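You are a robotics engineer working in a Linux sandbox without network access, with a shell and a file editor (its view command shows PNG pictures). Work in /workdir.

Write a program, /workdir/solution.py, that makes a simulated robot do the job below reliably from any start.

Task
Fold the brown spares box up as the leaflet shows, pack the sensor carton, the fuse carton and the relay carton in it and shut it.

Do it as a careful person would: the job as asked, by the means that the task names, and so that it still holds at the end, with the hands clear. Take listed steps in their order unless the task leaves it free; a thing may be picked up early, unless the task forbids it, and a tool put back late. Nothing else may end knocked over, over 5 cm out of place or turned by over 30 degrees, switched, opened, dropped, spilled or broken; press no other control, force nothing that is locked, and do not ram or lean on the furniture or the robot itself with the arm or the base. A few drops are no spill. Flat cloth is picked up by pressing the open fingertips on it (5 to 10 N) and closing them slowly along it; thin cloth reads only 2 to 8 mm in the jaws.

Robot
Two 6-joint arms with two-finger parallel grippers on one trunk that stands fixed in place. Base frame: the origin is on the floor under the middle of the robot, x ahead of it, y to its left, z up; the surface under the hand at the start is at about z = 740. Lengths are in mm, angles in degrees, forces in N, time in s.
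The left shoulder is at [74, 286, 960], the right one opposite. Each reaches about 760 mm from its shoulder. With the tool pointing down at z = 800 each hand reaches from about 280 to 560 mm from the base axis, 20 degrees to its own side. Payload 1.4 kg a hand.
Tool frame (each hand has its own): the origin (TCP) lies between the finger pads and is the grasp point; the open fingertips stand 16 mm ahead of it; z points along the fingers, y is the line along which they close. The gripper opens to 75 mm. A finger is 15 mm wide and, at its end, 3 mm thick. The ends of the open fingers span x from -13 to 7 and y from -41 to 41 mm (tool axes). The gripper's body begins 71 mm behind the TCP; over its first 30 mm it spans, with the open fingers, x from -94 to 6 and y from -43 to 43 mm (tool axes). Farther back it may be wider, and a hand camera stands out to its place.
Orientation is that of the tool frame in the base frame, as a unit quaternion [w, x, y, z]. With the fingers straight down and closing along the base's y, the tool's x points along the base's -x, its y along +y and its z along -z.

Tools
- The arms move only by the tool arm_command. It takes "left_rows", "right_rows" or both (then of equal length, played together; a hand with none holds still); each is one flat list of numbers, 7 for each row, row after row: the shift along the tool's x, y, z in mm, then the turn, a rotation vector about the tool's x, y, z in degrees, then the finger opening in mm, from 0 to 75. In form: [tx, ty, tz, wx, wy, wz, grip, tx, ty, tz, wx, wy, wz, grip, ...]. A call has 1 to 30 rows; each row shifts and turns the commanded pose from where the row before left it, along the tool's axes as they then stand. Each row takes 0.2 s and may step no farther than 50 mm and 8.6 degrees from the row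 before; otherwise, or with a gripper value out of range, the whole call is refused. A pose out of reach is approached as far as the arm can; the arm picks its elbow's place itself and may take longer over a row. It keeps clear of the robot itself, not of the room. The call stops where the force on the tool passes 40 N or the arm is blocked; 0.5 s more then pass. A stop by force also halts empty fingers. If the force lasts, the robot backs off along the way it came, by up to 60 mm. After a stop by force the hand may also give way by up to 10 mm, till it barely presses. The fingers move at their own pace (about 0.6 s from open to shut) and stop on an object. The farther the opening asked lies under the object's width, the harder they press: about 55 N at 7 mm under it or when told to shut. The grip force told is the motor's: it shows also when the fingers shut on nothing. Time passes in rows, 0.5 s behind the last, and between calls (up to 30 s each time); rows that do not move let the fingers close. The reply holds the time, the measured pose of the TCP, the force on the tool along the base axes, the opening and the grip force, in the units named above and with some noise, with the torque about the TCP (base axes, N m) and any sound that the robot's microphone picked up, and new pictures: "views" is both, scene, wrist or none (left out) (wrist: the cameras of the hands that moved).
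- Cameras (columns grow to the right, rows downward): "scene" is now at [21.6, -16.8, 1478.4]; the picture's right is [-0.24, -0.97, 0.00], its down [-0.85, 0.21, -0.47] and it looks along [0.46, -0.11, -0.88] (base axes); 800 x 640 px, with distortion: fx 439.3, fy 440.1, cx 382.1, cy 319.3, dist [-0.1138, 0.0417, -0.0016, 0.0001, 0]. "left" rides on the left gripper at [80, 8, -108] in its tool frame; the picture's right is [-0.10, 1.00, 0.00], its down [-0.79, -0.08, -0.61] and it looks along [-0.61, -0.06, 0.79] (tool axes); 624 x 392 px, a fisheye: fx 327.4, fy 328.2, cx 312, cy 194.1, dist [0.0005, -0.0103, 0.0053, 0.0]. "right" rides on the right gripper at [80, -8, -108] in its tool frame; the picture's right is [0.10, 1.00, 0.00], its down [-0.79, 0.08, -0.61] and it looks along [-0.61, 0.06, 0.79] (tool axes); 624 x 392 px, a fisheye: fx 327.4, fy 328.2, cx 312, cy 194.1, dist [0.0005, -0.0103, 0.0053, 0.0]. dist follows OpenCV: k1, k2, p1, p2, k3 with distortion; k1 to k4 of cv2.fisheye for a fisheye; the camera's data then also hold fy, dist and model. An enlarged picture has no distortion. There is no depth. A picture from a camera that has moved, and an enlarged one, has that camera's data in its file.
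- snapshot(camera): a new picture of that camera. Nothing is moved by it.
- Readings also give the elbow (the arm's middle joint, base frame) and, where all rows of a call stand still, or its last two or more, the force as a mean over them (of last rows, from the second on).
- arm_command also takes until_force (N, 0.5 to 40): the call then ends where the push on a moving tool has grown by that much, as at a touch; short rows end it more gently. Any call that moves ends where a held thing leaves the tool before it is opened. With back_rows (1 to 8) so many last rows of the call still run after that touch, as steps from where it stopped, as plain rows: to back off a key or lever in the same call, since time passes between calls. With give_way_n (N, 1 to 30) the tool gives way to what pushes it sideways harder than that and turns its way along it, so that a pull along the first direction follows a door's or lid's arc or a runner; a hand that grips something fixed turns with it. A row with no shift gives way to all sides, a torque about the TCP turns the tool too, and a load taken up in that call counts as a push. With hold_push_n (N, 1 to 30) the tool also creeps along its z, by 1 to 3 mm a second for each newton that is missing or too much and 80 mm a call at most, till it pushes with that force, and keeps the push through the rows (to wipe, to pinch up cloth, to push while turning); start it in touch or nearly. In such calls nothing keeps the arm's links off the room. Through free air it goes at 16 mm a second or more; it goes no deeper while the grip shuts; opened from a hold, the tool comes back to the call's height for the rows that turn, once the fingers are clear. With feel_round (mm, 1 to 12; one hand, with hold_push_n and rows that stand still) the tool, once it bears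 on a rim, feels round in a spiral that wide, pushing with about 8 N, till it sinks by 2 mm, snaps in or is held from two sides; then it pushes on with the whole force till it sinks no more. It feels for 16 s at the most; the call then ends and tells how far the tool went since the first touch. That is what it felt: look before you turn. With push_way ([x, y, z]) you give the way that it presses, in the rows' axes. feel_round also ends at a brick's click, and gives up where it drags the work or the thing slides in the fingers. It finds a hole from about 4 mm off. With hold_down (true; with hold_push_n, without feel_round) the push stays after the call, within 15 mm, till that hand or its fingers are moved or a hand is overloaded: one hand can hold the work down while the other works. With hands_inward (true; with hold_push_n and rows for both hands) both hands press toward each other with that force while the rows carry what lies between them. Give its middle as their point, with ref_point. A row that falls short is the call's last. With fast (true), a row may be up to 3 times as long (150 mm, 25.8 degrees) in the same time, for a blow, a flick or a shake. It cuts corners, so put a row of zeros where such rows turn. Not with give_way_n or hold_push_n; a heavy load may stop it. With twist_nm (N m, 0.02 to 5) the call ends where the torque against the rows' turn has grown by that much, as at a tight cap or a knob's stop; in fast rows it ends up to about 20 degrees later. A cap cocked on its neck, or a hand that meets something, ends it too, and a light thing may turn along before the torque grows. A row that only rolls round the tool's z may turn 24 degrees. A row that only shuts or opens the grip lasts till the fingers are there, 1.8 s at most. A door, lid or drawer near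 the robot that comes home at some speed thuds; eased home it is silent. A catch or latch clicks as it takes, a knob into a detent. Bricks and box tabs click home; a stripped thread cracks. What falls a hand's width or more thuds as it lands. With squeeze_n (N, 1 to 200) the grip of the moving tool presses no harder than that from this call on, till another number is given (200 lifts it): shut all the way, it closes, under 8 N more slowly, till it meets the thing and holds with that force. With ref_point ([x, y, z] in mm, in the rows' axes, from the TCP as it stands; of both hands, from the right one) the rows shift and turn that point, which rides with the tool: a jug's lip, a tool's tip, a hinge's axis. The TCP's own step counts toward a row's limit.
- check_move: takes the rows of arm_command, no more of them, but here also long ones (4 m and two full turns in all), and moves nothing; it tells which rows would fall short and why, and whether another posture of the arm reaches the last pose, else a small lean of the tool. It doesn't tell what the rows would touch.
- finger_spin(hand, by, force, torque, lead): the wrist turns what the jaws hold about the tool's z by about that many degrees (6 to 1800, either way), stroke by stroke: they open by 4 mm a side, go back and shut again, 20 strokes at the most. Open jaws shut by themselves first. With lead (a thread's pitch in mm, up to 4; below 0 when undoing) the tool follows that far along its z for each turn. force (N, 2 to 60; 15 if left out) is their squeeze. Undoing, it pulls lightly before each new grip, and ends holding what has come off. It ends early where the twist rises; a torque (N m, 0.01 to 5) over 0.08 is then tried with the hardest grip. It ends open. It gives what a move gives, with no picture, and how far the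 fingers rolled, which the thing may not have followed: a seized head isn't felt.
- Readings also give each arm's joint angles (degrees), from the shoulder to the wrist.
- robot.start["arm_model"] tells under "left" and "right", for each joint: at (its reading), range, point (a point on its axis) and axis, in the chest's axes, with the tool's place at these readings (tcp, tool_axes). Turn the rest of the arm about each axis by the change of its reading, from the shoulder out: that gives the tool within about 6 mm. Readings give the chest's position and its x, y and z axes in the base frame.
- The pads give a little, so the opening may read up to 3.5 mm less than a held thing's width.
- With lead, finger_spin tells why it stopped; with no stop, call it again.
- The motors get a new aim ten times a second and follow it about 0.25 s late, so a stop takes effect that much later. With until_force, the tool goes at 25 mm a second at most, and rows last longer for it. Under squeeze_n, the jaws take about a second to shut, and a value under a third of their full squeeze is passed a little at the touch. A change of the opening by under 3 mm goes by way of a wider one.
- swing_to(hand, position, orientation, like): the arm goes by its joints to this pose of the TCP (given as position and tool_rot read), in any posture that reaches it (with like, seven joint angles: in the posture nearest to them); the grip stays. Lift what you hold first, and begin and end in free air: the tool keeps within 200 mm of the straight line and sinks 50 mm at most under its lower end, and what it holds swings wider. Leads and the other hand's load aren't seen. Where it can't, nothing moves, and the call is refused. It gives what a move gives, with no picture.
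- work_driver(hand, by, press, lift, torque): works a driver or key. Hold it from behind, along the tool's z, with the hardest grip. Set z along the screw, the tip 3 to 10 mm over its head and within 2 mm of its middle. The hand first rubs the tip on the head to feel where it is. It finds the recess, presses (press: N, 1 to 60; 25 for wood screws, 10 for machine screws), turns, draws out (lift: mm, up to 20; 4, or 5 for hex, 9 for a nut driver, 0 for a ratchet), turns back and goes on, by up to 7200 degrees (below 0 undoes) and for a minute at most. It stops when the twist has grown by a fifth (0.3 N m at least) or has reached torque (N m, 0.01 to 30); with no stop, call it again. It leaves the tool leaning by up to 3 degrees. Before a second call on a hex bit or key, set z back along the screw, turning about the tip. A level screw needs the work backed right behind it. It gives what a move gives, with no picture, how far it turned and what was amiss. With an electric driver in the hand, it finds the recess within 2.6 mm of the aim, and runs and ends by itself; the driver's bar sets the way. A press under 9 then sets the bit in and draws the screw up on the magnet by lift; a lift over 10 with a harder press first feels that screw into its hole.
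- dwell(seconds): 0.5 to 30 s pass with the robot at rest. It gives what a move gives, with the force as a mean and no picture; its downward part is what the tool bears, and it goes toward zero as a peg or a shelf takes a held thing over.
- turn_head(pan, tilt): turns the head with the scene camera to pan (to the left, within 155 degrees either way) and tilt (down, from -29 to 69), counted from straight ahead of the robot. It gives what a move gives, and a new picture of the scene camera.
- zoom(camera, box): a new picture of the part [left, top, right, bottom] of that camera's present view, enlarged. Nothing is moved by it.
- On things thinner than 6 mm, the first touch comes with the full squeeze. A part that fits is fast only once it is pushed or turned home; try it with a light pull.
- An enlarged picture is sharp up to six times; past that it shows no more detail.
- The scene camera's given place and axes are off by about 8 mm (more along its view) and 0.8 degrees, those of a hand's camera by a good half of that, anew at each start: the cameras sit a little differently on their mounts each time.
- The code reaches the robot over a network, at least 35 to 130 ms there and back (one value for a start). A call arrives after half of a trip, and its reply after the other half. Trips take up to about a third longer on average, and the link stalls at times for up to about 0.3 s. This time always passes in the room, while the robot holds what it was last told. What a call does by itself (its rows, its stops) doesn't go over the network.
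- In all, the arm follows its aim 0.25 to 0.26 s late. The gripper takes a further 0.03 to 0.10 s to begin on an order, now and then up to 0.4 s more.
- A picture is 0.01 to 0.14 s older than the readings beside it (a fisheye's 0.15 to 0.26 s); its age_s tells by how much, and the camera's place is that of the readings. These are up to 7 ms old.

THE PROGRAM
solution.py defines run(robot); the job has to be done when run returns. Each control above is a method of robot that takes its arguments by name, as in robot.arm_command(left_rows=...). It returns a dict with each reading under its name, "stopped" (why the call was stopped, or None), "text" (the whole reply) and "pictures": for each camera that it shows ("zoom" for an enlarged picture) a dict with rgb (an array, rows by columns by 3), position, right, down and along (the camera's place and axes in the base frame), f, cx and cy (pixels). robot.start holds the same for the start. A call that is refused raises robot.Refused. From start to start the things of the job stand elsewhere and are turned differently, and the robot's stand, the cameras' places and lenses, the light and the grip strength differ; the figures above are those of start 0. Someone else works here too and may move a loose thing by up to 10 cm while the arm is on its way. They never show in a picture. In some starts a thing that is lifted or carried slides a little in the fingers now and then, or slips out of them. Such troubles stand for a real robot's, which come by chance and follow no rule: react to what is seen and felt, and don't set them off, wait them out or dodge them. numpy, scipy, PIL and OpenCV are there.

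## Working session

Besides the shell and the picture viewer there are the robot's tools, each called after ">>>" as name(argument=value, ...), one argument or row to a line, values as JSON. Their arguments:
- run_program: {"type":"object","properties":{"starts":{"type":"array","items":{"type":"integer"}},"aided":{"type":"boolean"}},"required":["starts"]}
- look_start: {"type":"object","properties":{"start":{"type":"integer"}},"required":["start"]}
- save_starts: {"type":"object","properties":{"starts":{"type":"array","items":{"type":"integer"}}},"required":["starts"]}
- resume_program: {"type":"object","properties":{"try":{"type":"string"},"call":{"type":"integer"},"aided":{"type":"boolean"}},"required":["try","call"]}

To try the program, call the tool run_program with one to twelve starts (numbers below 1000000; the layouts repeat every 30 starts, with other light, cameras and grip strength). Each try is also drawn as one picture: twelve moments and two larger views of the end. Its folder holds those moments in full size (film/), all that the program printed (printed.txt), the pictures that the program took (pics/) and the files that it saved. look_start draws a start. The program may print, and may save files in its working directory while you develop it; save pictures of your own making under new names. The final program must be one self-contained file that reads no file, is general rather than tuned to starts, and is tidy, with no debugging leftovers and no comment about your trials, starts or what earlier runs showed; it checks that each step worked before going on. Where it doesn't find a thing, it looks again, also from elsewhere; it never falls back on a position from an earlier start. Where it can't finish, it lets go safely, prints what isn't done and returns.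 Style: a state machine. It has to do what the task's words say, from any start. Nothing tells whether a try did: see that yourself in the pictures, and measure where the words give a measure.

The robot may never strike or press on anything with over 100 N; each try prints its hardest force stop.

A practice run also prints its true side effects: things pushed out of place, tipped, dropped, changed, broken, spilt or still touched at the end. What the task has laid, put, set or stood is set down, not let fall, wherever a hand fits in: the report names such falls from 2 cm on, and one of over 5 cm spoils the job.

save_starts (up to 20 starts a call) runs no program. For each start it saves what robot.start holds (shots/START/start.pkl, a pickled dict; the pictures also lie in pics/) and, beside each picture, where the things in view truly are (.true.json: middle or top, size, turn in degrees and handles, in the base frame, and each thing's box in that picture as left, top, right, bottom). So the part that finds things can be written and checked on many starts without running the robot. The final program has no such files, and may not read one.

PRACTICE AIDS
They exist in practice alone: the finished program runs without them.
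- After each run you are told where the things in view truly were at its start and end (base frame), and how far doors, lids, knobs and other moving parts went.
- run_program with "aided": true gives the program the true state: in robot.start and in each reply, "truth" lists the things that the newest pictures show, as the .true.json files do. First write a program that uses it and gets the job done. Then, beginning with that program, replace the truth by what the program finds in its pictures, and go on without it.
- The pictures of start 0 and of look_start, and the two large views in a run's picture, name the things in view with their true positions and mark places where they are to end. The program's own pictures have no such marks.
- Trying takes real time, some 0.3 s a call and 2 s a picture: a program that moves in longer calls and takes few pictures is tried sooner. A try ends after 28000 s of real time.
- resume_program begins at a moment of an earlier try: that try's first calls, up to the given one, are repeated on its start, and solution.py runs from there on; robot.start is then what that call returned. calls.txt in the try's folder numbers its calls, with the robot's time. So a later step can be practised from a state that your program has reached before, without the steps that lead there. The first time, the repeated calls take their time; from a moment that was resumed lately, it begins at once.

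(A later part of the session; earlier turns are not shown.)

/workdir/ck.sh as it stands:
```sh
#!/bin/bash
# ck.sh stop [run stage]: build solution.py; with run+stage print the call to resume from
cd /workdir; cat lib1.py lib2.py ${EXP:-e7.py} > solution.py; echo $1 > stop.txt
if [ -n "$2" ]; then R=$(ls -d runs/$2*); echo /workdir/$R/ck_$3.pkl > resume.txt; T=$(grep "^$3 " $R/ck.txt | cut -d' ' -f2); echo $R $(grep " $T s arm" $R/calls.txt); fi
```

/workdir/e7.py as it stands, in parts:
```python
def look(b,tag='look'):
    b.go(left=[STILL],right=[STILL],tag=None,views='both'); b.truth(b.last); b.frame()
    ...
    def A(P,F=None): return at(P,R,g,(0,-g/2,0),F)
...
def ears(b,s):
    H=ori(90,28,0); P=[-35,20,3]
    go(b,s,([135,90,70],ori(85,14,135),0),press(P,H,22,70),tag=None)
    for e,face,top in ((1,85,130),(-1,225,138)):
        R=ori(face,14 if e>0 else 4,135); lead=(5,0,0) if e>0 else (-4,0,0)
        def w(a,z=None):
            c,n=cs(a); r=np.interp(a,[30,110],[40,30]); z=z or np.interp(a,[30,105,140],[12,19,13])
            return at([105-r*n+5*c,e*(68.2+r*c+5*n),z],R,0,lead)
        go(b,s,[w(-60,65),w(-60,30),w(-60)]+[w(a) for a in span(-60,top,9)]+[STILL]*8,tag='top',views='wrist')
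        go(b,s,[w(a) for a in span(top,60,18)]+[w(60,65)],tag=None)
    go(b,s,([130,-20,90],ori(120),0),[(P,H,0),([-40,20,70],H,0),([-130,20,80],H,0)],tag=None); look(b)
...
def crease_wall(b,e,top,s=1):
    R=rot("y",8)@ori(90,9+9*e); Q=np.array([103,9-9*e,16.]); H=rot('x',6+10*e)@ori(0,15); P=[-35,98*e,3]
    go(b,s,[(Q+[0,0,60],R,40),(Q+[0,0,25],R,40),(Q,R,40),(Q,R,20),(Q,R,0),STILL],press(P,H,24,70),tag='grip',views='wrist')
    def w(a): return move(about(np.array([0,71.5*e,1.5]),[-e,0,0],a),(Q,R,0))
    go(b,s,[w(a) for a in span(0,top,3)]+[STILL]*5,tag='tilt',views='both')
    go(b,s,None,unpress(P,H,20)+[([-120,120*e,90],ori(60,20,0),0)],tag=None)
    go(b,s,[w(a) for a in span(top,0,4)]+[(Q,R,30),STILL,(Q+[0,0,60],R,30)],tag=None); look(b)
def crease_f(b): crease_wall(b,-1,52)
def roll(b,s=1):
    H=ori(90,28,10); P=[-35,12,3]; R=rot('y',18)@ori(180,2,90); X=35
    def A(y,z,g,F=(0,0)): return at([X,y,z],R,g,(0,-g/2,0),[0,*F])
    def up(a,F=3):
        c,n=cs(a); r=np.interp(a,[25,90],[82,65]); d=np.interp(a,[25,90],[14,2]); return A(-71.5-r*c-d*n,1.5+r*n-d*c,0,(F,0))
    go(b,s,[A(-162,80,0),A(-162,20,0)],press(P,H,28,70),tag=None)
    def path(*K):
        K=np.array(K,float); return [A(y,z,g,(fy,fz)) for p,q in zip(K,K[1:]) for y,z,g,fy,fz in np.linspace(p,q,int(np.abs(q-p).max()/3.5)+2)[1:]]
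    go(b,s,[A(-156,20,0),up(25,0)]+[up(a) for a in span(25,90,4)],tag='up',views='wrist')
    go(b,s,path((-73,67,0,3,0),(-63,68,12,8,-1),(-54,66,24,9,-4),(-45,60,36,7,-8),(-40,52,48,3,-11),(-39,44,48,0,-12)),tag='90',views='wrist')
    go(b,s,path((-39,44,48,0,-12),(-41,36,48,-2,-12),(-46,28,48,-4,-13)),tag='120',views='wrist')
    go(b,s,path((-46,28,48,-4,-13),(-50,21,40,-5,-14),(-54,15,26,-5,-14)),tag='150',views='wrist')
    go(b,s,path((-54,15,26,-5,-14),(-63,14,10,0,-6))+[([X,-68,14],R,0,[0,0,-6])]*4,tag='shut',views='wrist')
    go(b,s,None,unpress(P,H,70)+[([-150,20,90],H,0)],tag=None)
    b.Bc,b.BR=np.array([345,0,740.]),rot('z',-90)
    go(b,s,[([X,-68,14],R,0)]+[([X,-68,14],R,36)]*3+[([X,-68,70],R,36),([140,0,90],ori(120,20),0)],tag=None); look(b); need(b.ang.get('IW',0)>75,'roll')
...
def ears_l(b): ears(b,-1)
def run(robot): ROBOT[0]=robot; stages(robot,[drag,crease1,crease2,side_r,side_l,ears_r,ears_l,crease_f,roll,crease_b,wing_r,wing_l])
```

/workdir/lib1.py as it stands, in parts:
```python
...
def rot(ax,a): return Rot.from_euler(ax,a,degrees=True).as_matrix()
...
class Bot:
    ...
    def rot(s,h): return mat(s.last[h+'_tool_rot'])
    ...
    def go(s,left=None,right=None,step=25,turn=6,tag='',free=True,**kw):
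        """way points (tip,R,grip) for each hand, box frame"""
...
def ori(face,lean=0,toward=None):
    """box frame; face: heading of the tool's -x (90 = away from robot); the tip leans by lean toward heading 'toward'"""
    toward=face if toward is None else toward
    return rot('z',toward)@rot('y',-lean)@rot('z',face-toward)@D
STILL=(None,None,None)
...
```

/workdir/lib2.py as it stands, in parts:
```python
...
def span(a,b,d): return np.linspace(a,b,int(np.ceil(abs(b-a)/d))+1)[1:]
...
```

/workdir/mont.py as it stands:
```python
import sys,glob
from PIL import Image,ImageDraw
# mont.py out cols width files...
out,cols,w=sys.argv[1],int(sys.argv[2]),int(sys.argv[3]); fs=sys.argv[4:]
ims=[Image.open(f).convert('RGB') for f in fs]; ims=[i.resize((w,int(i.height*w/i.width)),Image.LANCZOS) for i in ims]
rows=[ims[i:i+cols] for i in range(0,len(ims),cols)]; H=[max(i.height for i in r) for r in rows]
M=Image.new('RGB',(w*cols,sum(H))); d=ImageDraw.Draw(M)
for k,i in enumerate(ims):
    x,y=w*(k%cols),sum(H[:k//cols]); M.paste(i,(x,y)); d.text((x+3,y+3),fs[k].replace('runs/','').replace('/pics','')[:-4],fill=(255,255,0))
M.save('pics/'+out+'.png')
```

>>> resume_program(
  try="043_start9",
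  call=38,
  aided=true,
)

```text
start 9: the program ran to its end; ended at 254 s after 53 calls; force stops 0; side effects: none; picture: runs/051_start9/film.png
truly, at the start (base frame, mm): brown spares box middle [382.0, -9.0, 741.0], turned -100.0 degrees; sensor carton middle [440.0, 360.0, 752.0], turned -113.0 degrees; brown spares box inside top [383.0, -9.0, 743.0], turned -100.0 degrees; fuse carton middle [457.0, -315.0, 750.0], turned -175.0 degrees; relay carton middle [311.0, -227.0, 753.0], turned 16.0 degrees; brown spares box left front ear middle [312.0, 126.0, 741.0], turned to 0.0 degrees (shut 90.0, open 0.0); brown spares box front wall middle [292.0, 7.0, 741.0], turned to -0.0 degrees (shut 90.0, open 0.0); brown spares box left side middle [403.0, 110.0, 741.0], turned to 0.0 degrees (shut 90.0, open 0.0); brown spares box wall top middle [270.0, 11.0, 741.0], turned to -0.0 degrees (shut 90.0, open 0.0); brown spares box inner wall middle [249.0, 15.0, 741.0], turned to -0.0 degrees (shut 90.0, open 0.0); brown spares box left back ear middle [491.0, 94.0, 741.0], turned to 0.0 degrees (shut 90.0, open 0.0); brown spares box back wall middle [471.0, -24.0, 741.0], turned to -0.0 degrees (shut 90.0, open 0.0); brown spares box right front ear middle [271.0, -111.0, 741.0], turned to 0.0 degrees (shut 90.0, open 0.0); brown spares box right side middle [361.0, -127.0, 741.0], turned to 0.0 degrees (shut 90.0, open 0.0); brown spares box right back ear middle [449.0, -143.0, 741.0], turned to 0.0 degrees (shut 90.0, open 0.0); brown spares box left lid wing middle [577.0, 70.0, 741.0], turned to 0.0 degrees (shut 90.0, open 0.0)
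truly, at the end (base frame, mm): brown spares box middle [392.0, 7.0, 742.0], turned -95.0 degrees; sensor carton middle [440.0, 360.0, 752.0], turned -113.0 degrees; brown spares box inside top [394.0, 6.0, 743.0], turned -95.0 degrees; fuse carton middle [457.0, -315.0, 750.0], turned -175.0 degrees; relay carton middle [311.0, -227.0, 753.0], turned 16.0 degrees; brown spares box right side middle [383.0, -98.0, 760.0], turned to 80.0 degrees (shut 90.0, open 0.0); brown spares box left side middle [402.0, 113.0, 760.0], turned to 73.8 degrees (shut 90.0, open 0.0); brown spares box right front ear middle [308.0, -70.0, 764.0], turned to 67.3 degrees (shut 90.0, open 0.0); brown spares box left back ear middle [475.0, 86.0, 765.0], turned to 70.6 degrees (shut 90.0, open 0.0); brown spares box right back ear middle [460.0, -85.0, 764.0], turned to 70.6 degrees (shut 90.0, open 0.0); brown spares box left front ear middle [316.0, 105.0, 764.0], turned to 45.2 degrees (shut 90.0, open 0.0); brown spares box left lid wing middle [580.0, 101.0, 742.0], turned to 1.3 degrees (shut 90.0, open 0.0); brown spares box front wall middle [302.0, 15.0, 744.0], turned to 8.2 degrees (shut 90.0, open 0.0); brown spares box wall top middle [280.0, 17.0, 747.0], turned to 0.1 degrees (shut 90.0, open 0.0); brown spares box back wall middle [483.0, -2.0, 742.0], turned to -0.1 degrees (shut 90.0, open 0.0); brown spares box inner wall middle [258.0, 19.0, 751.0], turned to 0.6 degrees (shut 90.0, open 0.0)
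truly, parts that move: brown spares box left front ear turns from 90 (shut) to 0 (open) degrees: 0 at the start, -72.8 to 85.5 on the way, 45.2 at the end; brown spares box front wall turns from 90 (shut) to 0 (open) degrees: -0 at the start, -0.1 to 50.8 on the way, 8.2 at the end; brown spares box left side turns from 90 (shut) to 0 (open) degrees: 0 at the start, 0 to 158.8 on the way, 73.8 at the end; brown spares box wall top turns from 90 (shut) to 0 (open) degrees: -0 at the start, -0.1 to 2.9 on the way, 0.1 at the end; brown spares box inner wall turns from 90 (shut) to 0 (open) degrees: -0 at the start, -0 to 1.8 on the way, 0.6 at the end; brown spares box left back ear turns from 90 (shut) to 0 (open) degrees: 0 at the start, -72.7 to 130.5 on the way, 70.6 at the end; brown spares box back wall turns from 90 (shut) to 0 (open) degrees: -0 at the start, -0.4 to 0.2 on the way, -0.1 at the end; brown spares box right front ear turns from 90 (shut) to 0 (open) degrees: 0 at the start, -75.5 to 135.9 on the way, 67.3 at the end
    LBE=-37 LFE=-37 LLW=1 LS=92 RBE=-41 RFE=-41 RS=93 box [397, 2, 741] -93 tilt 0
== ears_r
57 top    t143.9 r tip [77.4 67.9 18. ] err [-1.9 10.2  2.5] F [-1.7  6.9 -0.8] g 0.0
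       LBE=-37 LFE=-37 LS=92 RBE=129 RFE=-41 RLW=1 RS=87 box [397, 2, 741] -93 tilt 0
60 top    t158.6 r tip [ 80.4 -50.   14.2] err [-3.6 -3.6  0.9] F [ 1.8 -4.   1.7] g 0.0
       LBE=-37 LFE=-37 LS=92 RBE=71 RFE=136 RS=87 box [397, 2, 741] -93 tilt 0
       LBE=-37 LFE=-37 LLW=1 LS=92 RBE=71 RFE=74 RS=86 box [397, 2, 741] -93 tilt 0
== ears_l
67 top    t180.2 l tip [-72.9  64.2  16.3] err [6.4 6.5 0.8] F [ 3.2  6.9 -0.2] g 0.0
       LBE=130 LFE=-38 LLW=1 LS=81 RBE=71 RFE=74 RS=86 box [396, 3, 741] -92 tilt 0
70 top    t194.9 l tip [-87.9 -76.9  12.5] err [ -3.8 -30.4  -0.8] F [ -0.5 -10.8   7.5] g 0.0
       LBE=72 LFE=86 LS=92 RBE=71 RFE=74 RS=86 box [399, 4, 741] -94 tilt 0
       LBE=72 LFE=45 LS=92 RBE=71 RFE=74 RLW=1 RS=86 box [399, 4, 741] -94 tilt 0
== crease_f
75 grip   t209.5 l tip [ -35.7 -102.7    2.6] err [-0.7 -4.7 -0.4] F [-1.3  1.6 26.3] g 0.0
75 grip   t209.5 r tip [103.9  16.3  23.2] err [ 0.9 -1.7  7.2] F [-0.1  4.   6.7] g 2.1
       LBE=72 LFE=45 LS=92 RBE=71 RFE=74 RLW=1 RS=82 box [402, 6, 741] -95 tilt 0
76 tilt   t214.7 r tip [104.8 -30.4  78.7] err [ 1.8 -2.6 -2.3] F [-3.1  5.2 -4.8] g 2.0
       FW=51 LBE=72 LFE=68 LS=64 RBE=71 RFE=79 RLW=1 RS=80 WT=1 box [375, 8, 797] -95 tilt 51
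       FW=24 IW=1 LBE=72 LFE=50 LS=73 RBE=71 RFE=73 RLW=1 RS=80 WT=1 box [417, 14, 742] -96 tilt 0
== roll
82 up     t234.6 r tip [ 31.9 -62.2  73.5] err [-3.1 11.3  7. ] F [ 4.9 -5.1  0.3] g 0.0
       FW=24 IW=1 LBE=71 LFE=50 LS=72 RBE=71 RFE=73 RS=80 WT=1 box [417, 14, 741] -96 tilt 0
83 90     t239.1 r tip [ 56.7 -75.5  19.4] err [ 22.  -12.5 -23.8] F [0.6 1.  1.7] g 48.0
       FW=24 IW=1 LBE=71 LFE=50 LS=72 RBE=71 RFE=73 RS=80 WT=1 box [416, 14, 741] -96 tilt 0
84 120    t240.9 r tip [ 56.7 -90.1   3.6] err [ 22.  -20.1 -23.6] F [0.5 3.1 4.6] g 47.8
       IW=1 LBE=71 LFE=45 LS=74 RBE=71 RFE=73 RS=80 box [416, 14, 741] -96 tilt 0
85 150    t243.2 r tip [ 55.4 -91.3   2.8] err [ 20.5 -24.3 -11.7] F [ 5.3 -3.5 14.9] g 25.9
       IW=1 LBE=71 LFE=45 LS=74 RBE=71 RFE=72 RS=80 box [416, 14, 741] -96 tilt 0
86 shut   t245.6 r tip [ 51.1 -87.    4. ] err [ 16.1 -19.  -10. ] F [ 0.4 -2.1  3.8] g 0.0
       IW=1 LBE=71 LFE=45 LS=74 RBE=71 RFE=60 RS=80 box [416, 14, 741] -96 tilt 0
       FW=8 LBE=71 LFE=45 LLW=1 LS=74 RBE=71 RFE=67 RS=80 box [392, 7, 742] -95 tilt 0
FAILED roll
```

```bash
cd /workdir && head -c -2900 runs/051_start9/printed.txt | cut -c1-130
```

```text
       LLW=2 LS=9 RBE=1 RLW=1 RS=15 box [398, 2, 742] -93 tilt 0
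== side_r
40 70     t89.1 r tip [115.8   9.4  25. ] err [ 1.6 -0.6 -2.8] F [ 5.3 -0.5 -4.8] g 0.0
       LS=9 RBE=1 RS=62 box [397, 2, 741] -93 tilt 0
41 150    t93.0 r tip [79.3  7.7 15.1] err [ 4.  -2.3  0.9] F [ 9.6 -3.6 20. ] g 0.0
       LS=9 RBE=-25 RFE=-25 RS=146 box [397, 2, 741] -93 tilt 0
42 held   t99.4 r tip [76.1  7.8  9.7] err [ 0.9 -2.2 -4.5] F [ 7.1 -1.5 15.7] g 0.0
       LS=9 RBE=-76 RFE=-76 RS=160 box [397, 2, 741] -93 tilt 0
43 rel    t102.0 r tip [125.4  19.8  75.5] err [-4.6  9.8  5.5] F [-0.8 -1.1 -1.8] g 0.0
       LS=9 RBE=-41 RFE=-41 RS=93 box [397, 2, 741] -93 tilt 0
       LS=9 RBE=-41 RFE=-41 RS=93 box [397, 2, 742] -93 tilt 0
== side_l
48 70     t115.6 l tip [-117.9   11.6   24.7] err [-3.7  1.6 -3. ] F [-5.3  0.3 -3.1] g 0.0
       LS=54 RBE=-41 RFE=-41 RS=93 box [397, 2, 741] -93 tilt 0
49 150    t119.3 l tip [-72.2   8.4  15.3] err [ 3.1 -1.6  1.1] F [-7.9 -2.7 17.8] g 0.0
       LBE=-17 LFE=-17 
```

```bash
cd /workdir && ls runs/051_start9/pics/*.png | sed 's/.*\///' | tr '\n' ' '; cat summ.py; grep -n -i leaf *.py | head
```

```text
055_right.png 057_right.png 060_right.png 061_right.png 064_left.png 064_right.png 064_scene.png 067_left.png 069_left.png 072_left.png 073_left.png 075_left.png 075_right.png 075_scene.png 080_right.png 084_right.png 088_left.png 088_right.png 088_scene.png 093_left.png 097_left.png 101_left.png 101_right.png 101_scene.png 103_left.png 103_right.png 104_right.png 104_scene.png 107_left.png 107_right.png 107_scene.png 110_right.png 111_right.png 113_right.png 114_right.png 115_right.png 119_left.png 119_right.png 119_scene.png import json,pickle,numpy as np
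for s in range(30):
    th={}
    for c in ['scene','left','right']:
        for t in json.load(open(f'shots/{s}/pics/000_{c}.true.json'))['things']: th[t['name']]=t
    d=pickle.load(open(f'shots/{s}/start.pkl','rb'))
    b=th['brown spares box']
    print(s,'box',b['centre'],b['size'],b['yaw'],th.get('brown spares box inside',{}).get('size'),'|',*[(n[:4],th[n]['centre'][:2],th[n]['size'],th[n]['yaw']) for n in th if 'brown' not in n])
    print('    ',d['left_position'],d['right_position'],d['head pan, tilt'],d['chest position'])
names=set()
for s in range(30):
    for c in ['scene','left','right']:
        for t in json.load(open(f'shots/{s}/pics/000_{c}.true.json'))['things']: names.add(t['name'])
print(names)
```

```bash
cd /workdir/runs/051_start9/pics && cd /workdir && python3 mont.py a 2 624 runs/051_start9/pics/{097_left,103_right,104_right,107_right}.png
```

```text
(no output)
```

View /workdir/pics/a.png

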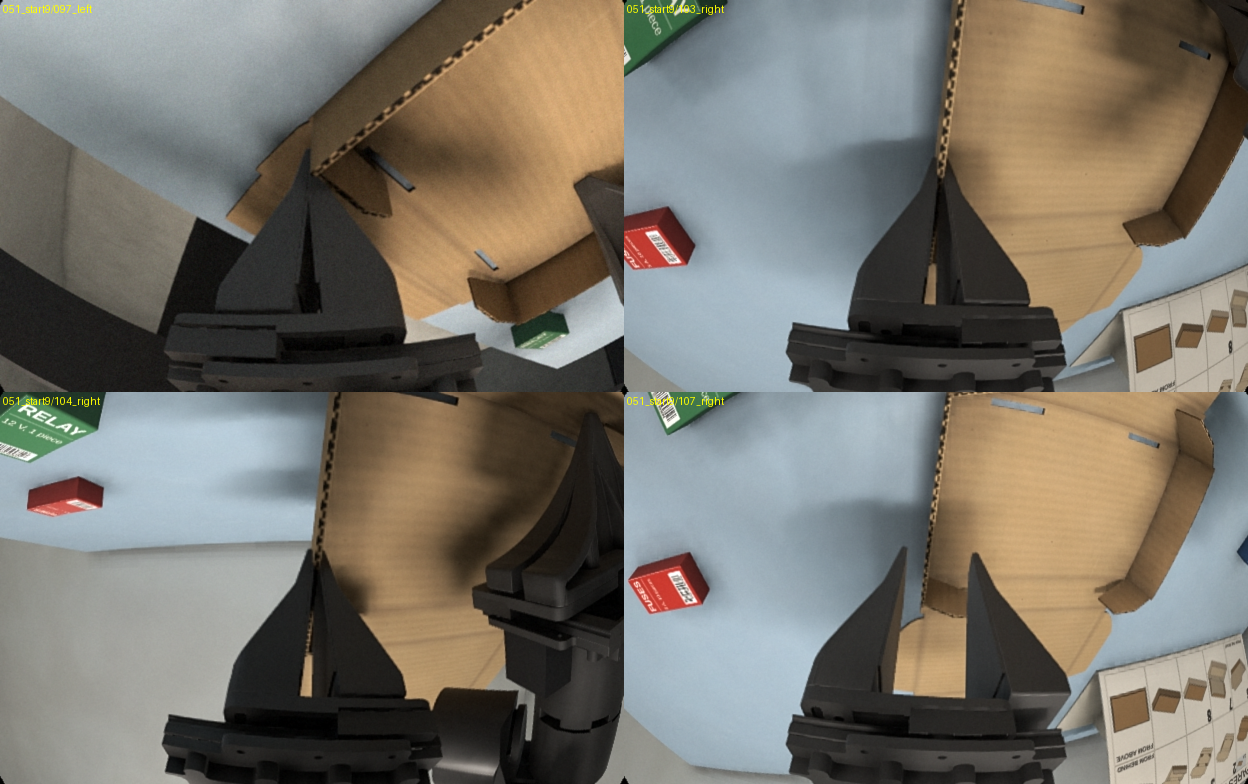

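```bash
cd /workdir
python3 - <<'E'
s=open('e7.py').read()
s=s.replace("((1,85,130),(-1,225,138))","((1,85,135),(-1,225,150))").replace("np.interp(a,[30,105,140],[12,19,13])","np.interp(a,[40,150],[10,25])").replace("r=np.interp(a,[30,110],[40,30])","r=np.interp(a,[0,150],[38,31])")
s=s.replace('R=rot("y",8)@ori(90,9+9*e)','R=ori(90,5+13*e)').replace("Q=np.array([103,9-9*e,16.])","Q=np.array([101.5,9-9*e,18.])").replace("(Q,R,40),(Q,R,20)","(Q,R,40),STILL,(Q,R,20)").replace("crease_wall(b,-1,52)","crease_wall(b,-1,60)")
s=s.replace("def roll(b,s=1):","""def square(b):
    R=ori(90,25,180); w=[([128,-25,75],R,0),([125,-25,28],R,0)]+[([x,-25,28],R,0) for x in span(125,100,5)]+[([100,-25,28],R,0,[-f,0,0]) for f in (1,2,3,4,4,4,4,4,4,4,4,4)]+[([125,-25,28],R,0),([125,-25,80],R,0)]
    go(b,1,w,w,tag=None); look(b)
def roll(b,s=1):""").replace("crease_f,roll,","crease_f,square,roll,")
s=s.replace("[A(-162,80,0),A(-162,20,0)]","[A(-160,80,0),A(-160,16,0)]").replace("[A(-156,20,0),up(25,0)]+[up(a) for a in span(25,90,4)]","path((-160,16,0,0,0),(-140,18,0,0,0),(-128,28,0,2,0),(-112,43,0,3,0),(-95,56,0,3,0),(-73,65,0,3,0))")
open('e7.py','w').write(s)
E
./ck.sh none 051 side_l;  python3 dry.py 400 0 -90 | grep -B3 -E 'LIMIT|##'
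```

```text
runs/051_start9 56 132.0 s arm_command
   70 104.8;   150 108.4;   held 114.2;   rel 116.8;== ears_r
   top 132.2;   top 147.4;== ears_l
   top 168.8;   top 184.0;== crease_f
   grip 198.4;   tilt 204.0;   ## t207.6 hands 20 table 39 xmin 186
== square
   LIMIT left [-51.4  77.9  13.8  97.    9.8 -43.8]
   LIMIT left [-52.7  79.2  13.8  99.5  11.6 -48.4]
   LIMIT left [-53.7  80.6  13.8 102.3  13.  -52.8]
   LIMIT left [-54.6  81.9  13.8 105.2  14.2 -57.2]
   LIMIT left [-54.5  84.   13.8 103.1  14.2 -57.1]
   LIMIT left [-54.4  86.1  13.8 100.9  14.2 -57.1]
   LIMIT left [-54.2  86.1  13.8 100.9  14.3 -56.8]
   LIMIT left [-53.9  86.1  13.8 100.8  14.4 -56.5]
   LIMIT left [-53.6  86.   13.8 100.8  14.5 -56.3]
   LIMIT left [-53.3  86.   13.8 100.8  14.6 -56. ]
   LIMIT left [-53.   86.   13.8 100.7  14.7 -55.7]
   LIMIT left [-53.   86.   13.8 100.7  14.7 -55.7]
   LIMIT left [-53.   86.   13.8 100.7  14.7 -55.7]
   LIMIT left [-53.   86.   13.8 100.7  14.7 -55.7]
   LIMIT left [-53.   86.   13.8 100.7  14.7 -55.7]
   LIMIT left [-53.   86.   13.8 100.7  14.7 -55.7]
   LIMIT left [-53.   86.   13.8 100.7  14.7 -55.7]
   LIMIT left [-53.   86.   13.8 100.7  14.7 -55.7]
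   LIMIT left [-53.   86.   13.8 100.7  14.7 -55.7]
   LIMIT left [-53.   86.   13.8 100.7  14.7 -55.7]
   LIMIT left [-53.   86.   13.8 100.7  14.7 -55.7]
   LIMIT left [-53.   86.   13.8 100.7  14.7 -55.7]
   LIMIT left [-53.   86.   13.8 100.7  14.7 -55.7]
   LIMIT left [-54.4  86.1  13.8 100.9  14.2 -57.1]
   LIMIT left [-54.4  84.5  13.8 102.5  14.2 -57.1]
   LIMIT left [-54.4  83.   13.8 104.1  14.2 -57.1]
   LIMIT left [-54.4  81.4  13.8 105.6  14.2 -57.1]
   ## t220.4 hands 1 table 52 xmin 197
   ## t221.8 hands 5 table 54 xmin 212
   LIMIT left [-54.4  81.4  13.8 105.6  14.2 -57.1]
   ## t222.6 hands 11 table 112 xmin 212
   LIMIT left [-54.4  81.4  13.8 105.6  14.2 -57.1]
   ## t223.4 hands 11 table 112 xmin 212
== roll
   LIMIT left [-53.2  80.6  13.8 103.1  13.  -55.3]
   LIMIT left [-52.   79.9  13.8 100.7  11.7 -53.5]
   LIMIT left [-50.7  79.2  13.8  98.3  10.3 -51.7]
   LIMIT left [-49.2  78.6  13.8  95.9   8.7 -49.9]
   LIMIT left [-47.7  78.   13.8  93.6   6.9 -48.1]
   LIMIT left [-46.1  77.5  13.8  91.3   5.  -46.3]
   ## t229.2 hands 1 table 30 xmin 190
   up 235.2;   90 239.6;   120 241.4;   150 243.6;   shut 246.0;== crease_b
   ## t261.0 hands 25 table 34 xmin 209
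   grip 261.0;   tilt 265.0;   ## t268.8 hands 18 table 34 xmin 309
```

```bash
cd /workdir && sed -i 's/go(b,1,w,w,tag=None)/go(b,1,w,mir(-1,w),tag=None)/; s/\[(\[-120,120\*e,90\],ori(60,20,0),0)\]/[([-70,110*e,40],H,0),([-140,120*e,90],ori(50,20,0),0)]/' e7.py; ./ck.sh none 051 side_l;  python3 dry.py 400 0 -90 | grep -B1 -E 'LIMIT|##' | head -20
```

```text
runs/051_start9 56 132.0 s arm_command
   top 168.8;   top 184.0;== crease_f
   grip 198.4;   tilt 204.0;   ## t207.6 hands 20 table 39 xmin 191
--
== roll
   up 233.8;   90 238.2;   120 240.0;   ## t242.2 hands 22 table 29 xmin 278
   150 242.2;   shut 244.6;== crease_b
   ## t259.6 hands 25 table 34 xmin 209
   grip 259.6;   tilt 263.6;   ## t267.4 hands 18 table 34 xmin 309
```

>>> resume_program(
  try="051_start9",
  call=56,
  aided=true,
)

```text
start 9: the program ran to its end; ended at 314 s after 55 calls; force stops 0; side effects: none; picture: runs/052_start9/film.png
truly, at the start (base frame, mm): brown spares box middle [382.0, -9.0, 741.0], turned -100.0 degrees; sensor carton middle [440.0, 360.0, 752.0], turned -113.0 degrees; brown spares box inside top [383.0, -9.0, 743.0], turned -100.0 degrees; fuse carton middle [457.0, -315.0, 750.0], turned -175.0 degrees; relay carton middle [311.0, -227.0, 753.0], turned 16.0 degrees; brown spares box left front ear middle [312.0, 126.0, 741.0], turned to 0.0 degrees (shut 90.0, open 0.0); brown spares box front wall middle [292.0, 7.0, 741.0], turned to -0.0 degrees (shut 90.0, open 0.0); brown spares box left side middle [403.0, 110.0, 741.0], turned to 0.0 degrees (shut 90.0, open 0.0); brown spares box wall top middle [270.0, 11.0, 741.0], turned to -0.0 degrees (shut 90.0, open 0.0); brown spares box inner wall middle [249.0, 15.0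, 741.0], turned to -0.0 degrees (shut 90.0, open 0.0); brown spares box left back ear middle [491.0, 94.0, 741.0], turned to 0.0 degrees (shut 90.0, open 0.0); brown spares box back wall middle [471.0, -24.0, 741.0], turned to -0.0 degrees (shut 90.0, open 0.0); brown spares box right front ear middle [271.0, -111.0, 741.0], turned to 0.0 degrees (shut 90.0, open 0.0); brown spares box right side middle [361.0, -127.0, 741.0], turned to 0.0 degrees (shut 90.0, open 0.0); brown spares box right back ear middle [449.0, -143.0, 741.0], turned to 0.0 degrees (shut 90.0, open 0.0); brown spares box left lid wing middle [577.0, 70.0, 741.0], turned to 0.0 degrees (shut 90.0, open 0.0)
truly, at the end (base frame, mm): brown spares box middle [354.0, 1.0, 741.0], turned -93.0 degrees; sensor carton middle [440.0, 360.0, 752.0], turned -113.0 degrees; brown spares box inside top [356.0, 1.0, 743.0], turned -93.0 degrees; fuse carton middle [457.0, -315.0, 750.0], turned -175.0 degrees; relay carton middle [311.0, -227.0, 753.0], turned 16.0 degrees; brown spares box right lid wing middle [527.0, -118.0, 755.0], turned to 6.2 degrees (shut 90.0, open 0.0); brown spares box left lid wing middle [537.0, 104.0, 754.0], turned to 1.5 degrees (shut 90.0, open 0.0); brown spares box left back ear middle [433.0, 79.0, 761.0], turned to 72.8 degrees (shut 90.0, open 0.0); brown spares box right back ear middle [425.0, -83.0, 761.0], turned to 74.5 degrees (shut 90.0, open 0.0); brown spares box lid middle [530.0, -7.0, 753.0], turned to 0.0 degrees (shut 90.0, open 0.0); brown spares box lid flap middle [610.0, -11.0, 763.0], turned to 0.1 degrees (shut 90.0, open 0.0); brown spares box back wall middle [445.0, -3.0, 744.0], turned to 6.6 degrees (shut 90.0, open 0.0); brown spares box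 left side middle [359.0, 103.0, 761.0], turned to 88.0 degrees (shut 90.0, open 0.0); brown spares box right side middle [350.0, -101.0, 761.0], turned to 88.5 degrees (shut 90.0, open 0.0); brown spares box wall top middle [286.0, 4.0, 780.0], turned to 78.0 degrees (shut 90.0, open 0.0); brown spares box inner wall middle [290.0, 4.0, 762.0], turned to 100.7 degrees (shut 90.0, open 0.0)
truly, parts that move: brown spares box left front ear turns from 90 (shut) to 0 (open) degrees: 0 at the start, -72.8 to 136.7 on the way, 89.5 at the end; brown spares box front wall turns from 90 (shut) to 0 (open) degrees: -0 at the start, -0.1 to 90.7 on the way, 89.4 at the end; brown spares box left side turns from 90 (shut) to 0 (open) degrees: 0 at the start, 0 to 158.8 on the way, 88 at the end; brown spares box wall top turns from 90 (shut) to 0 (open) degrees: -0 at the start, -0 to 98.3 on the way, 78 at the end; brown spares box inner wall turns from 90 (shut) to 0 (open) degrees: -0 at the start, -0 to 109.7 on the way, 100.7 at the end; brown spares box left back ear turns from 90 (shut) to 0 (open) degrees: 0 at the start, -72.7 to 132.2 on the way, 72.8 at the end; brown spares box back wall turns from 90 (shut) to 0 (open) degrees: -0 at the start, -0.4 to 23.6 on the way, 6.6 at the end; brown spares box right front ear turns from 90 (shut) to 0 (open) degrees: 0 at the start, -75.5 to 144.2 on the way, 89.5 at the end
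2.8] err [ -0.6   4.1 -10.4] F [-0.9  0.8  6.5] g 47.8
       FW=91 IW=12 LBE=73 LFE=91 LS=89 RBE=75 RFE=95 RS=89 WT=90 box [414, 15, 741] -96 tilt 0
88 120    t254.2 r tip [ 34.7 -68.2  17.3] err [ 0.   1.8 -9.9] F [0.6 2.9 8. ] g 48.2
       FW=90 IW=36 LBE=73 LFE=90 LS=90 RBE=75 RFE=93 RS=91 WT=98 box [414, 15, 741] -96 tilt 0
89 150    t256.5 r tip [ 37.1 -61.8   3. ] err [  2.2   5.2 -11.6] F [1.5 0.9 6.9] g 26.4
       FW=90 IW=56 LBE=73 LFE=90 LS=90 RBE=75 RFE=90 RS=91 WT=98 box [412, 14, 741] -96 tilt 0
90 shut   t258.9 r tip [ 35.7 -66.6   3.7] err [  0.7   1.4 -10.3] F [-5.2  5.1  0. ] g 9.4
       FW=90 IW=110 LBE=73 LFE=90 LS=90 RBE=74 RFE=90 RS=91 WT=70 box [412, 14, 741] -96 tilt 0
       FW=89 IW=103 LBE=73 LFE=90 LLW=1 LS=90 RBE=74 RFE=90 RS=91 WT=76 box [355, -5, 742] -94 tilt 0
== crease_b
95 grip   t274.7 l tip [-35.2  94.4   0.9] err [-0.2 -3.6 -2.1] F [-1.2 -2.9 28.4] g 0.0
95 grip   t274.7 r tip [104.3  -1.   19.1] err [ 2.8 -1.   1.1] F [0.9 1.6 1.8] g 2.1
       FW=89 IW=102 LBE=73 LLW=1 LS=90 RBE=74 RFE=90 RS=89 WT=76 box [358, -5, 741] -95 tilt 0
96 tilt   t278.7 r tip [104.5  22.   67.8] err [ 3.   0.6 12.6] F [ 4.8 -8.2  3.1] g 2.2
       BW=24 FW=89 IW=103 L=10 LBE=75 LLW=1 LS=87 RBE=77 RFE=90 RS=88 WT=76 box [371, -6, 787] -94 tilt 33
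       BW=7 FW=89 IW=102 LBE=73 LLW=1 LS=88 RBE=74 RFE=90 RS=88 WT=76 box [357, -1, 741] -95 tilt 0
== wing_r
101 under  t291.5 l tip [ -8.6 179.3  54.7] err [ 1.4 -0.7  9.7] F [-2.6 -4.8  0.8] g 0.0
101 under  t291.5 r tip [114.1 186.    7.1] err [-1.9 -2.   2.1] F [0.8 0.6 0.8] g 0.0
       BW=7 IW=102 LBE=73 LLW=1 LS=88 RBE=74 RLW=1 RS=88 WT=76 box [356, 2, 741] -94 tilt 0
102 press  t294.1 l tip [-14.3 171.8  -4.7] err [-4.3 -8.2 -7.7] F [ 1.4  2.5 25.4] g 0.0
102 press  t294.1 r tip [111.1 188.2   4.1] err [-4.9  0.2 -0.9] F [ 3.5  1.9 -5.7] g 0.0
       BW=6 IW=102 LBE=73 LLW=2 LS=88 RBE=74 RLW=16 RS=88 WT=77 box [355, 1, 749] -93 tilt 6
103 70     t297.0 r tip [111.1 187.6   6.6] err [  4.1  -0.4 -13.6] F [ 6.2  2.8 -7. ] g 0.0
       BW=6 IW=101 LBE=73 LLW=2 LS=88 RBE=74 RLW=20 RS=88 WT=78 box [355, 1, 749] -93 tilt 6
104 170    t300.6 r tip [113.3 185.   -1.2] err [36.5 -3.  -9.3] F [12.  -5.6 18. ] g 0.0
       BW=6 IW=101 LBE=73 LLW=2 LS=88 RBE=74 RLW=12 RS=88 WT=78 box [355, 1, 749] -93 tilt 6
105 held   t307.1 r tip [113.4 185.   -1.3] err [36.6 -3.  -9.4] F [12.5 -4.9 18.4] g 0.0
       BW=7 IW=101 LBE=73 LLW=2 LS=88 RBE=74 RLW=6 RS=88 WT=78 box [354, 1, 741] -93 tilt 0
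FAILED wing
```

```bash
cd /workdir && head -c -2900 runs/052_start9/printed.txt | cut -c1-130
```

```text
       LBE=-37 LFE=-37 LLW=1 LS=92 RBE=-41 RFE=-41 RS=93 box [397, 2, 741] -93 tilt 0
== ears_r
57 top    t143.9 r tip [79.9 63.3 22.8] err [ 0.4  9.1 -1. ] F [-2.6  6.9 -3.1] g 0.0
       LBE=-37 LFE=-37 LS=92 RBE=135 RFE=-41 RLW=1 RS=87 box [397, 2, 741] -93 tilt 0
60 top    t159.2 r tip [ 85.4 -47.3  23.8] err [-2.6 -6.2 -1.2] F [-1.6 -0.3 -2. ] g 0.0
       LBE=-37 LFE=-37 LS=92 RBE=75 RFE=144 RS=83 box [397, 2, 741] -93 tilt 0
       LBE=-37 LFE=-37 LLW=1 LS=92 RBE=75 RFE=79 RS=83 box [397, 2, 742] -93 tilt 0
== ears_l
67 top    t180.9 l tip [-79.9  69.2  22.3] err [-0.3 15.  -1.4] F [ 2.   4.1 -2. ] g 0.0
       LBE=132 LFE=-37 LLW=1 LS=84 RBE=75 RFE=79 RS=83 box [396, 2, 741] -92 tilt 0
70 top    t196.4 l tip [-89.7 -64.3  17.8] err [ -1.7 -23.2  -7.2] F [ 1.  -4.7 -2.7] g 0.0
       LBE=73 LFE=137 LS=83 RBE=75 RFE=79 RS=83 box [399, 4, 741] -94 tilt 0
       LBE=73 LFE=75 LS=83 RBE=75 RFE=79 RLW=1 RS=83 box [399, 3, 741] -94 tilt 0
== crease_f
75 grip   t211.1 l tip [ -35.3 -101.9    2.7] err [-0.3 -3.9 -0.3] F [-0.6  1.1 26.9] g 0.0
75 grip   t211.1 r tip [102.7  17.2  20.3] err [ 1.2 -0.8  2.3] F [-0.   2.   3.6] g 2.1
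       LBE=73 LFE=75 LS=83 RBE=75 RFE=79 RLW=1 RS=90 box [399, 3, 742] -94 tilt 0
76 tilt   t216.7 r tip [107.6 -44.8  83.1] err [ 6.1 -3.7 -4.2] F [-2.6  5.1 -4. ] g 2.0
       FW=58 LBE=73 LFE=106 LS=91 RBE=75 RFE=86 RLW=1 RS=88 WT=1 box [361, 3, 802] -97 tilt 58
       FW=24 IW=1 LBE=73 LFE=84 LS=9
```

```bash
cd /workdir && sed -n '/^76 tilt/,/^88 /p' runs/052_start9/printed.txt | cut -c1-130; grep -n '!' runs/052_start9/printed.txt; ls runs/052_start9/; cat runs/052_start9/ck.txt; sed -n 85,93p runs/052_start9/calls.txt;  ls runs/052_start9/pics/*.png | sed 's/.*\///' | tail -24| tr '\n' ' '
```

```text
76 tilt   t216.7 r tip [107.6 -44.8  83.1] err [ 6.1 -3.7 -4.2] F [-2.6  5.1 -4. ] g 2.0
       FW=58 LBE=73 LFE=106 LS=91 RBE=75 RFE=86 RLW=1 RS=88 WT=1 box [361, 3, 802] -97 tilt 58
       FW=24 IW=1 LBE=73 LFE=84 LS=90 RBE=75 RFE=78 RLW=1 RS=88 WT=1 box [412, 12, 742] -96 tilt 0
== square
       FW=22 IW=1 LBE=73 LFE=84 LLW=1 LS=91 RBE=75 RFE=78 RS=88 WT=1 box [413, 15, 742] -96 tilt 0
== roll
86 up     t248.0 r tip [ 34.3 -75.4  71.1] err [-0.7 -2.4  6.1] F [ 4.2 -5.7  1.2] g 0.0
       FW=80 IW=7 LBE=73 LFE=88 LS=87 RBE=75 RFE=88 RS=85 WT=8 box [413, 15, 741] -96 tilt 0
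87 90     t252.4 r tip [ 34.1 -58.9  32.8] err [ -0.6   4.1 -10.4] F [-0.9  0.8  6.5] g 47.8
       FW=91 IW=12 LBE=73 LFE=91 LS=89 RBE=75 RFE=95 RS=89 WT=90 box [414, 15, 741] -96 tilt 0
88 120    t254.2 r tip [ 34.7 -68.2  17.3] err [ 0.   1.8 -9.9] F [0.6 2.9 8. ] g 48.2
calls.txt
ck.txt
ck_crease_b.pkl
ck_crease_f.pkl
ck_ears_l.pkl
ck_ears_r.pkl
ck_roll.pkl
ck_square.pkl
film
film.png
pics
printed.txt
solution.py
ears_r 168.8
ears_l 206.0
crease_f 226.9
square 236.0
roll 268.9
crease_b 287.8
85 235.2 s arm_command
86 236.0 s arm_command
87 241.9 s arm_command
88 248.0 s arm_command
89 252.4 s arm_command
90 254.2 s arm_command
91 256.5 s arm_command
92 258.9 s arm_command
93 262.0 s arm_command
118_right.png 119_right.png 120_right.png 121_right.png 125_left.png 125_right.png 125_scene.png 127_left.png 127_right.png 128_right.png 128_scene.png 131_left.png 131_right.png 131_scene.png 133_left.png 133_right.png 134_left.png 134_right.png 135_right.png 136_right.png 139_right.png 142_left.png 142_right.png 142_scene.png 
```

```bash
cd /workdir && python3 mont.py a 3 560 runs/052_start9/pics/{121_right,125_right,133_right,134_right,135_right,134_left}.png
```

```text
(no output)
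```

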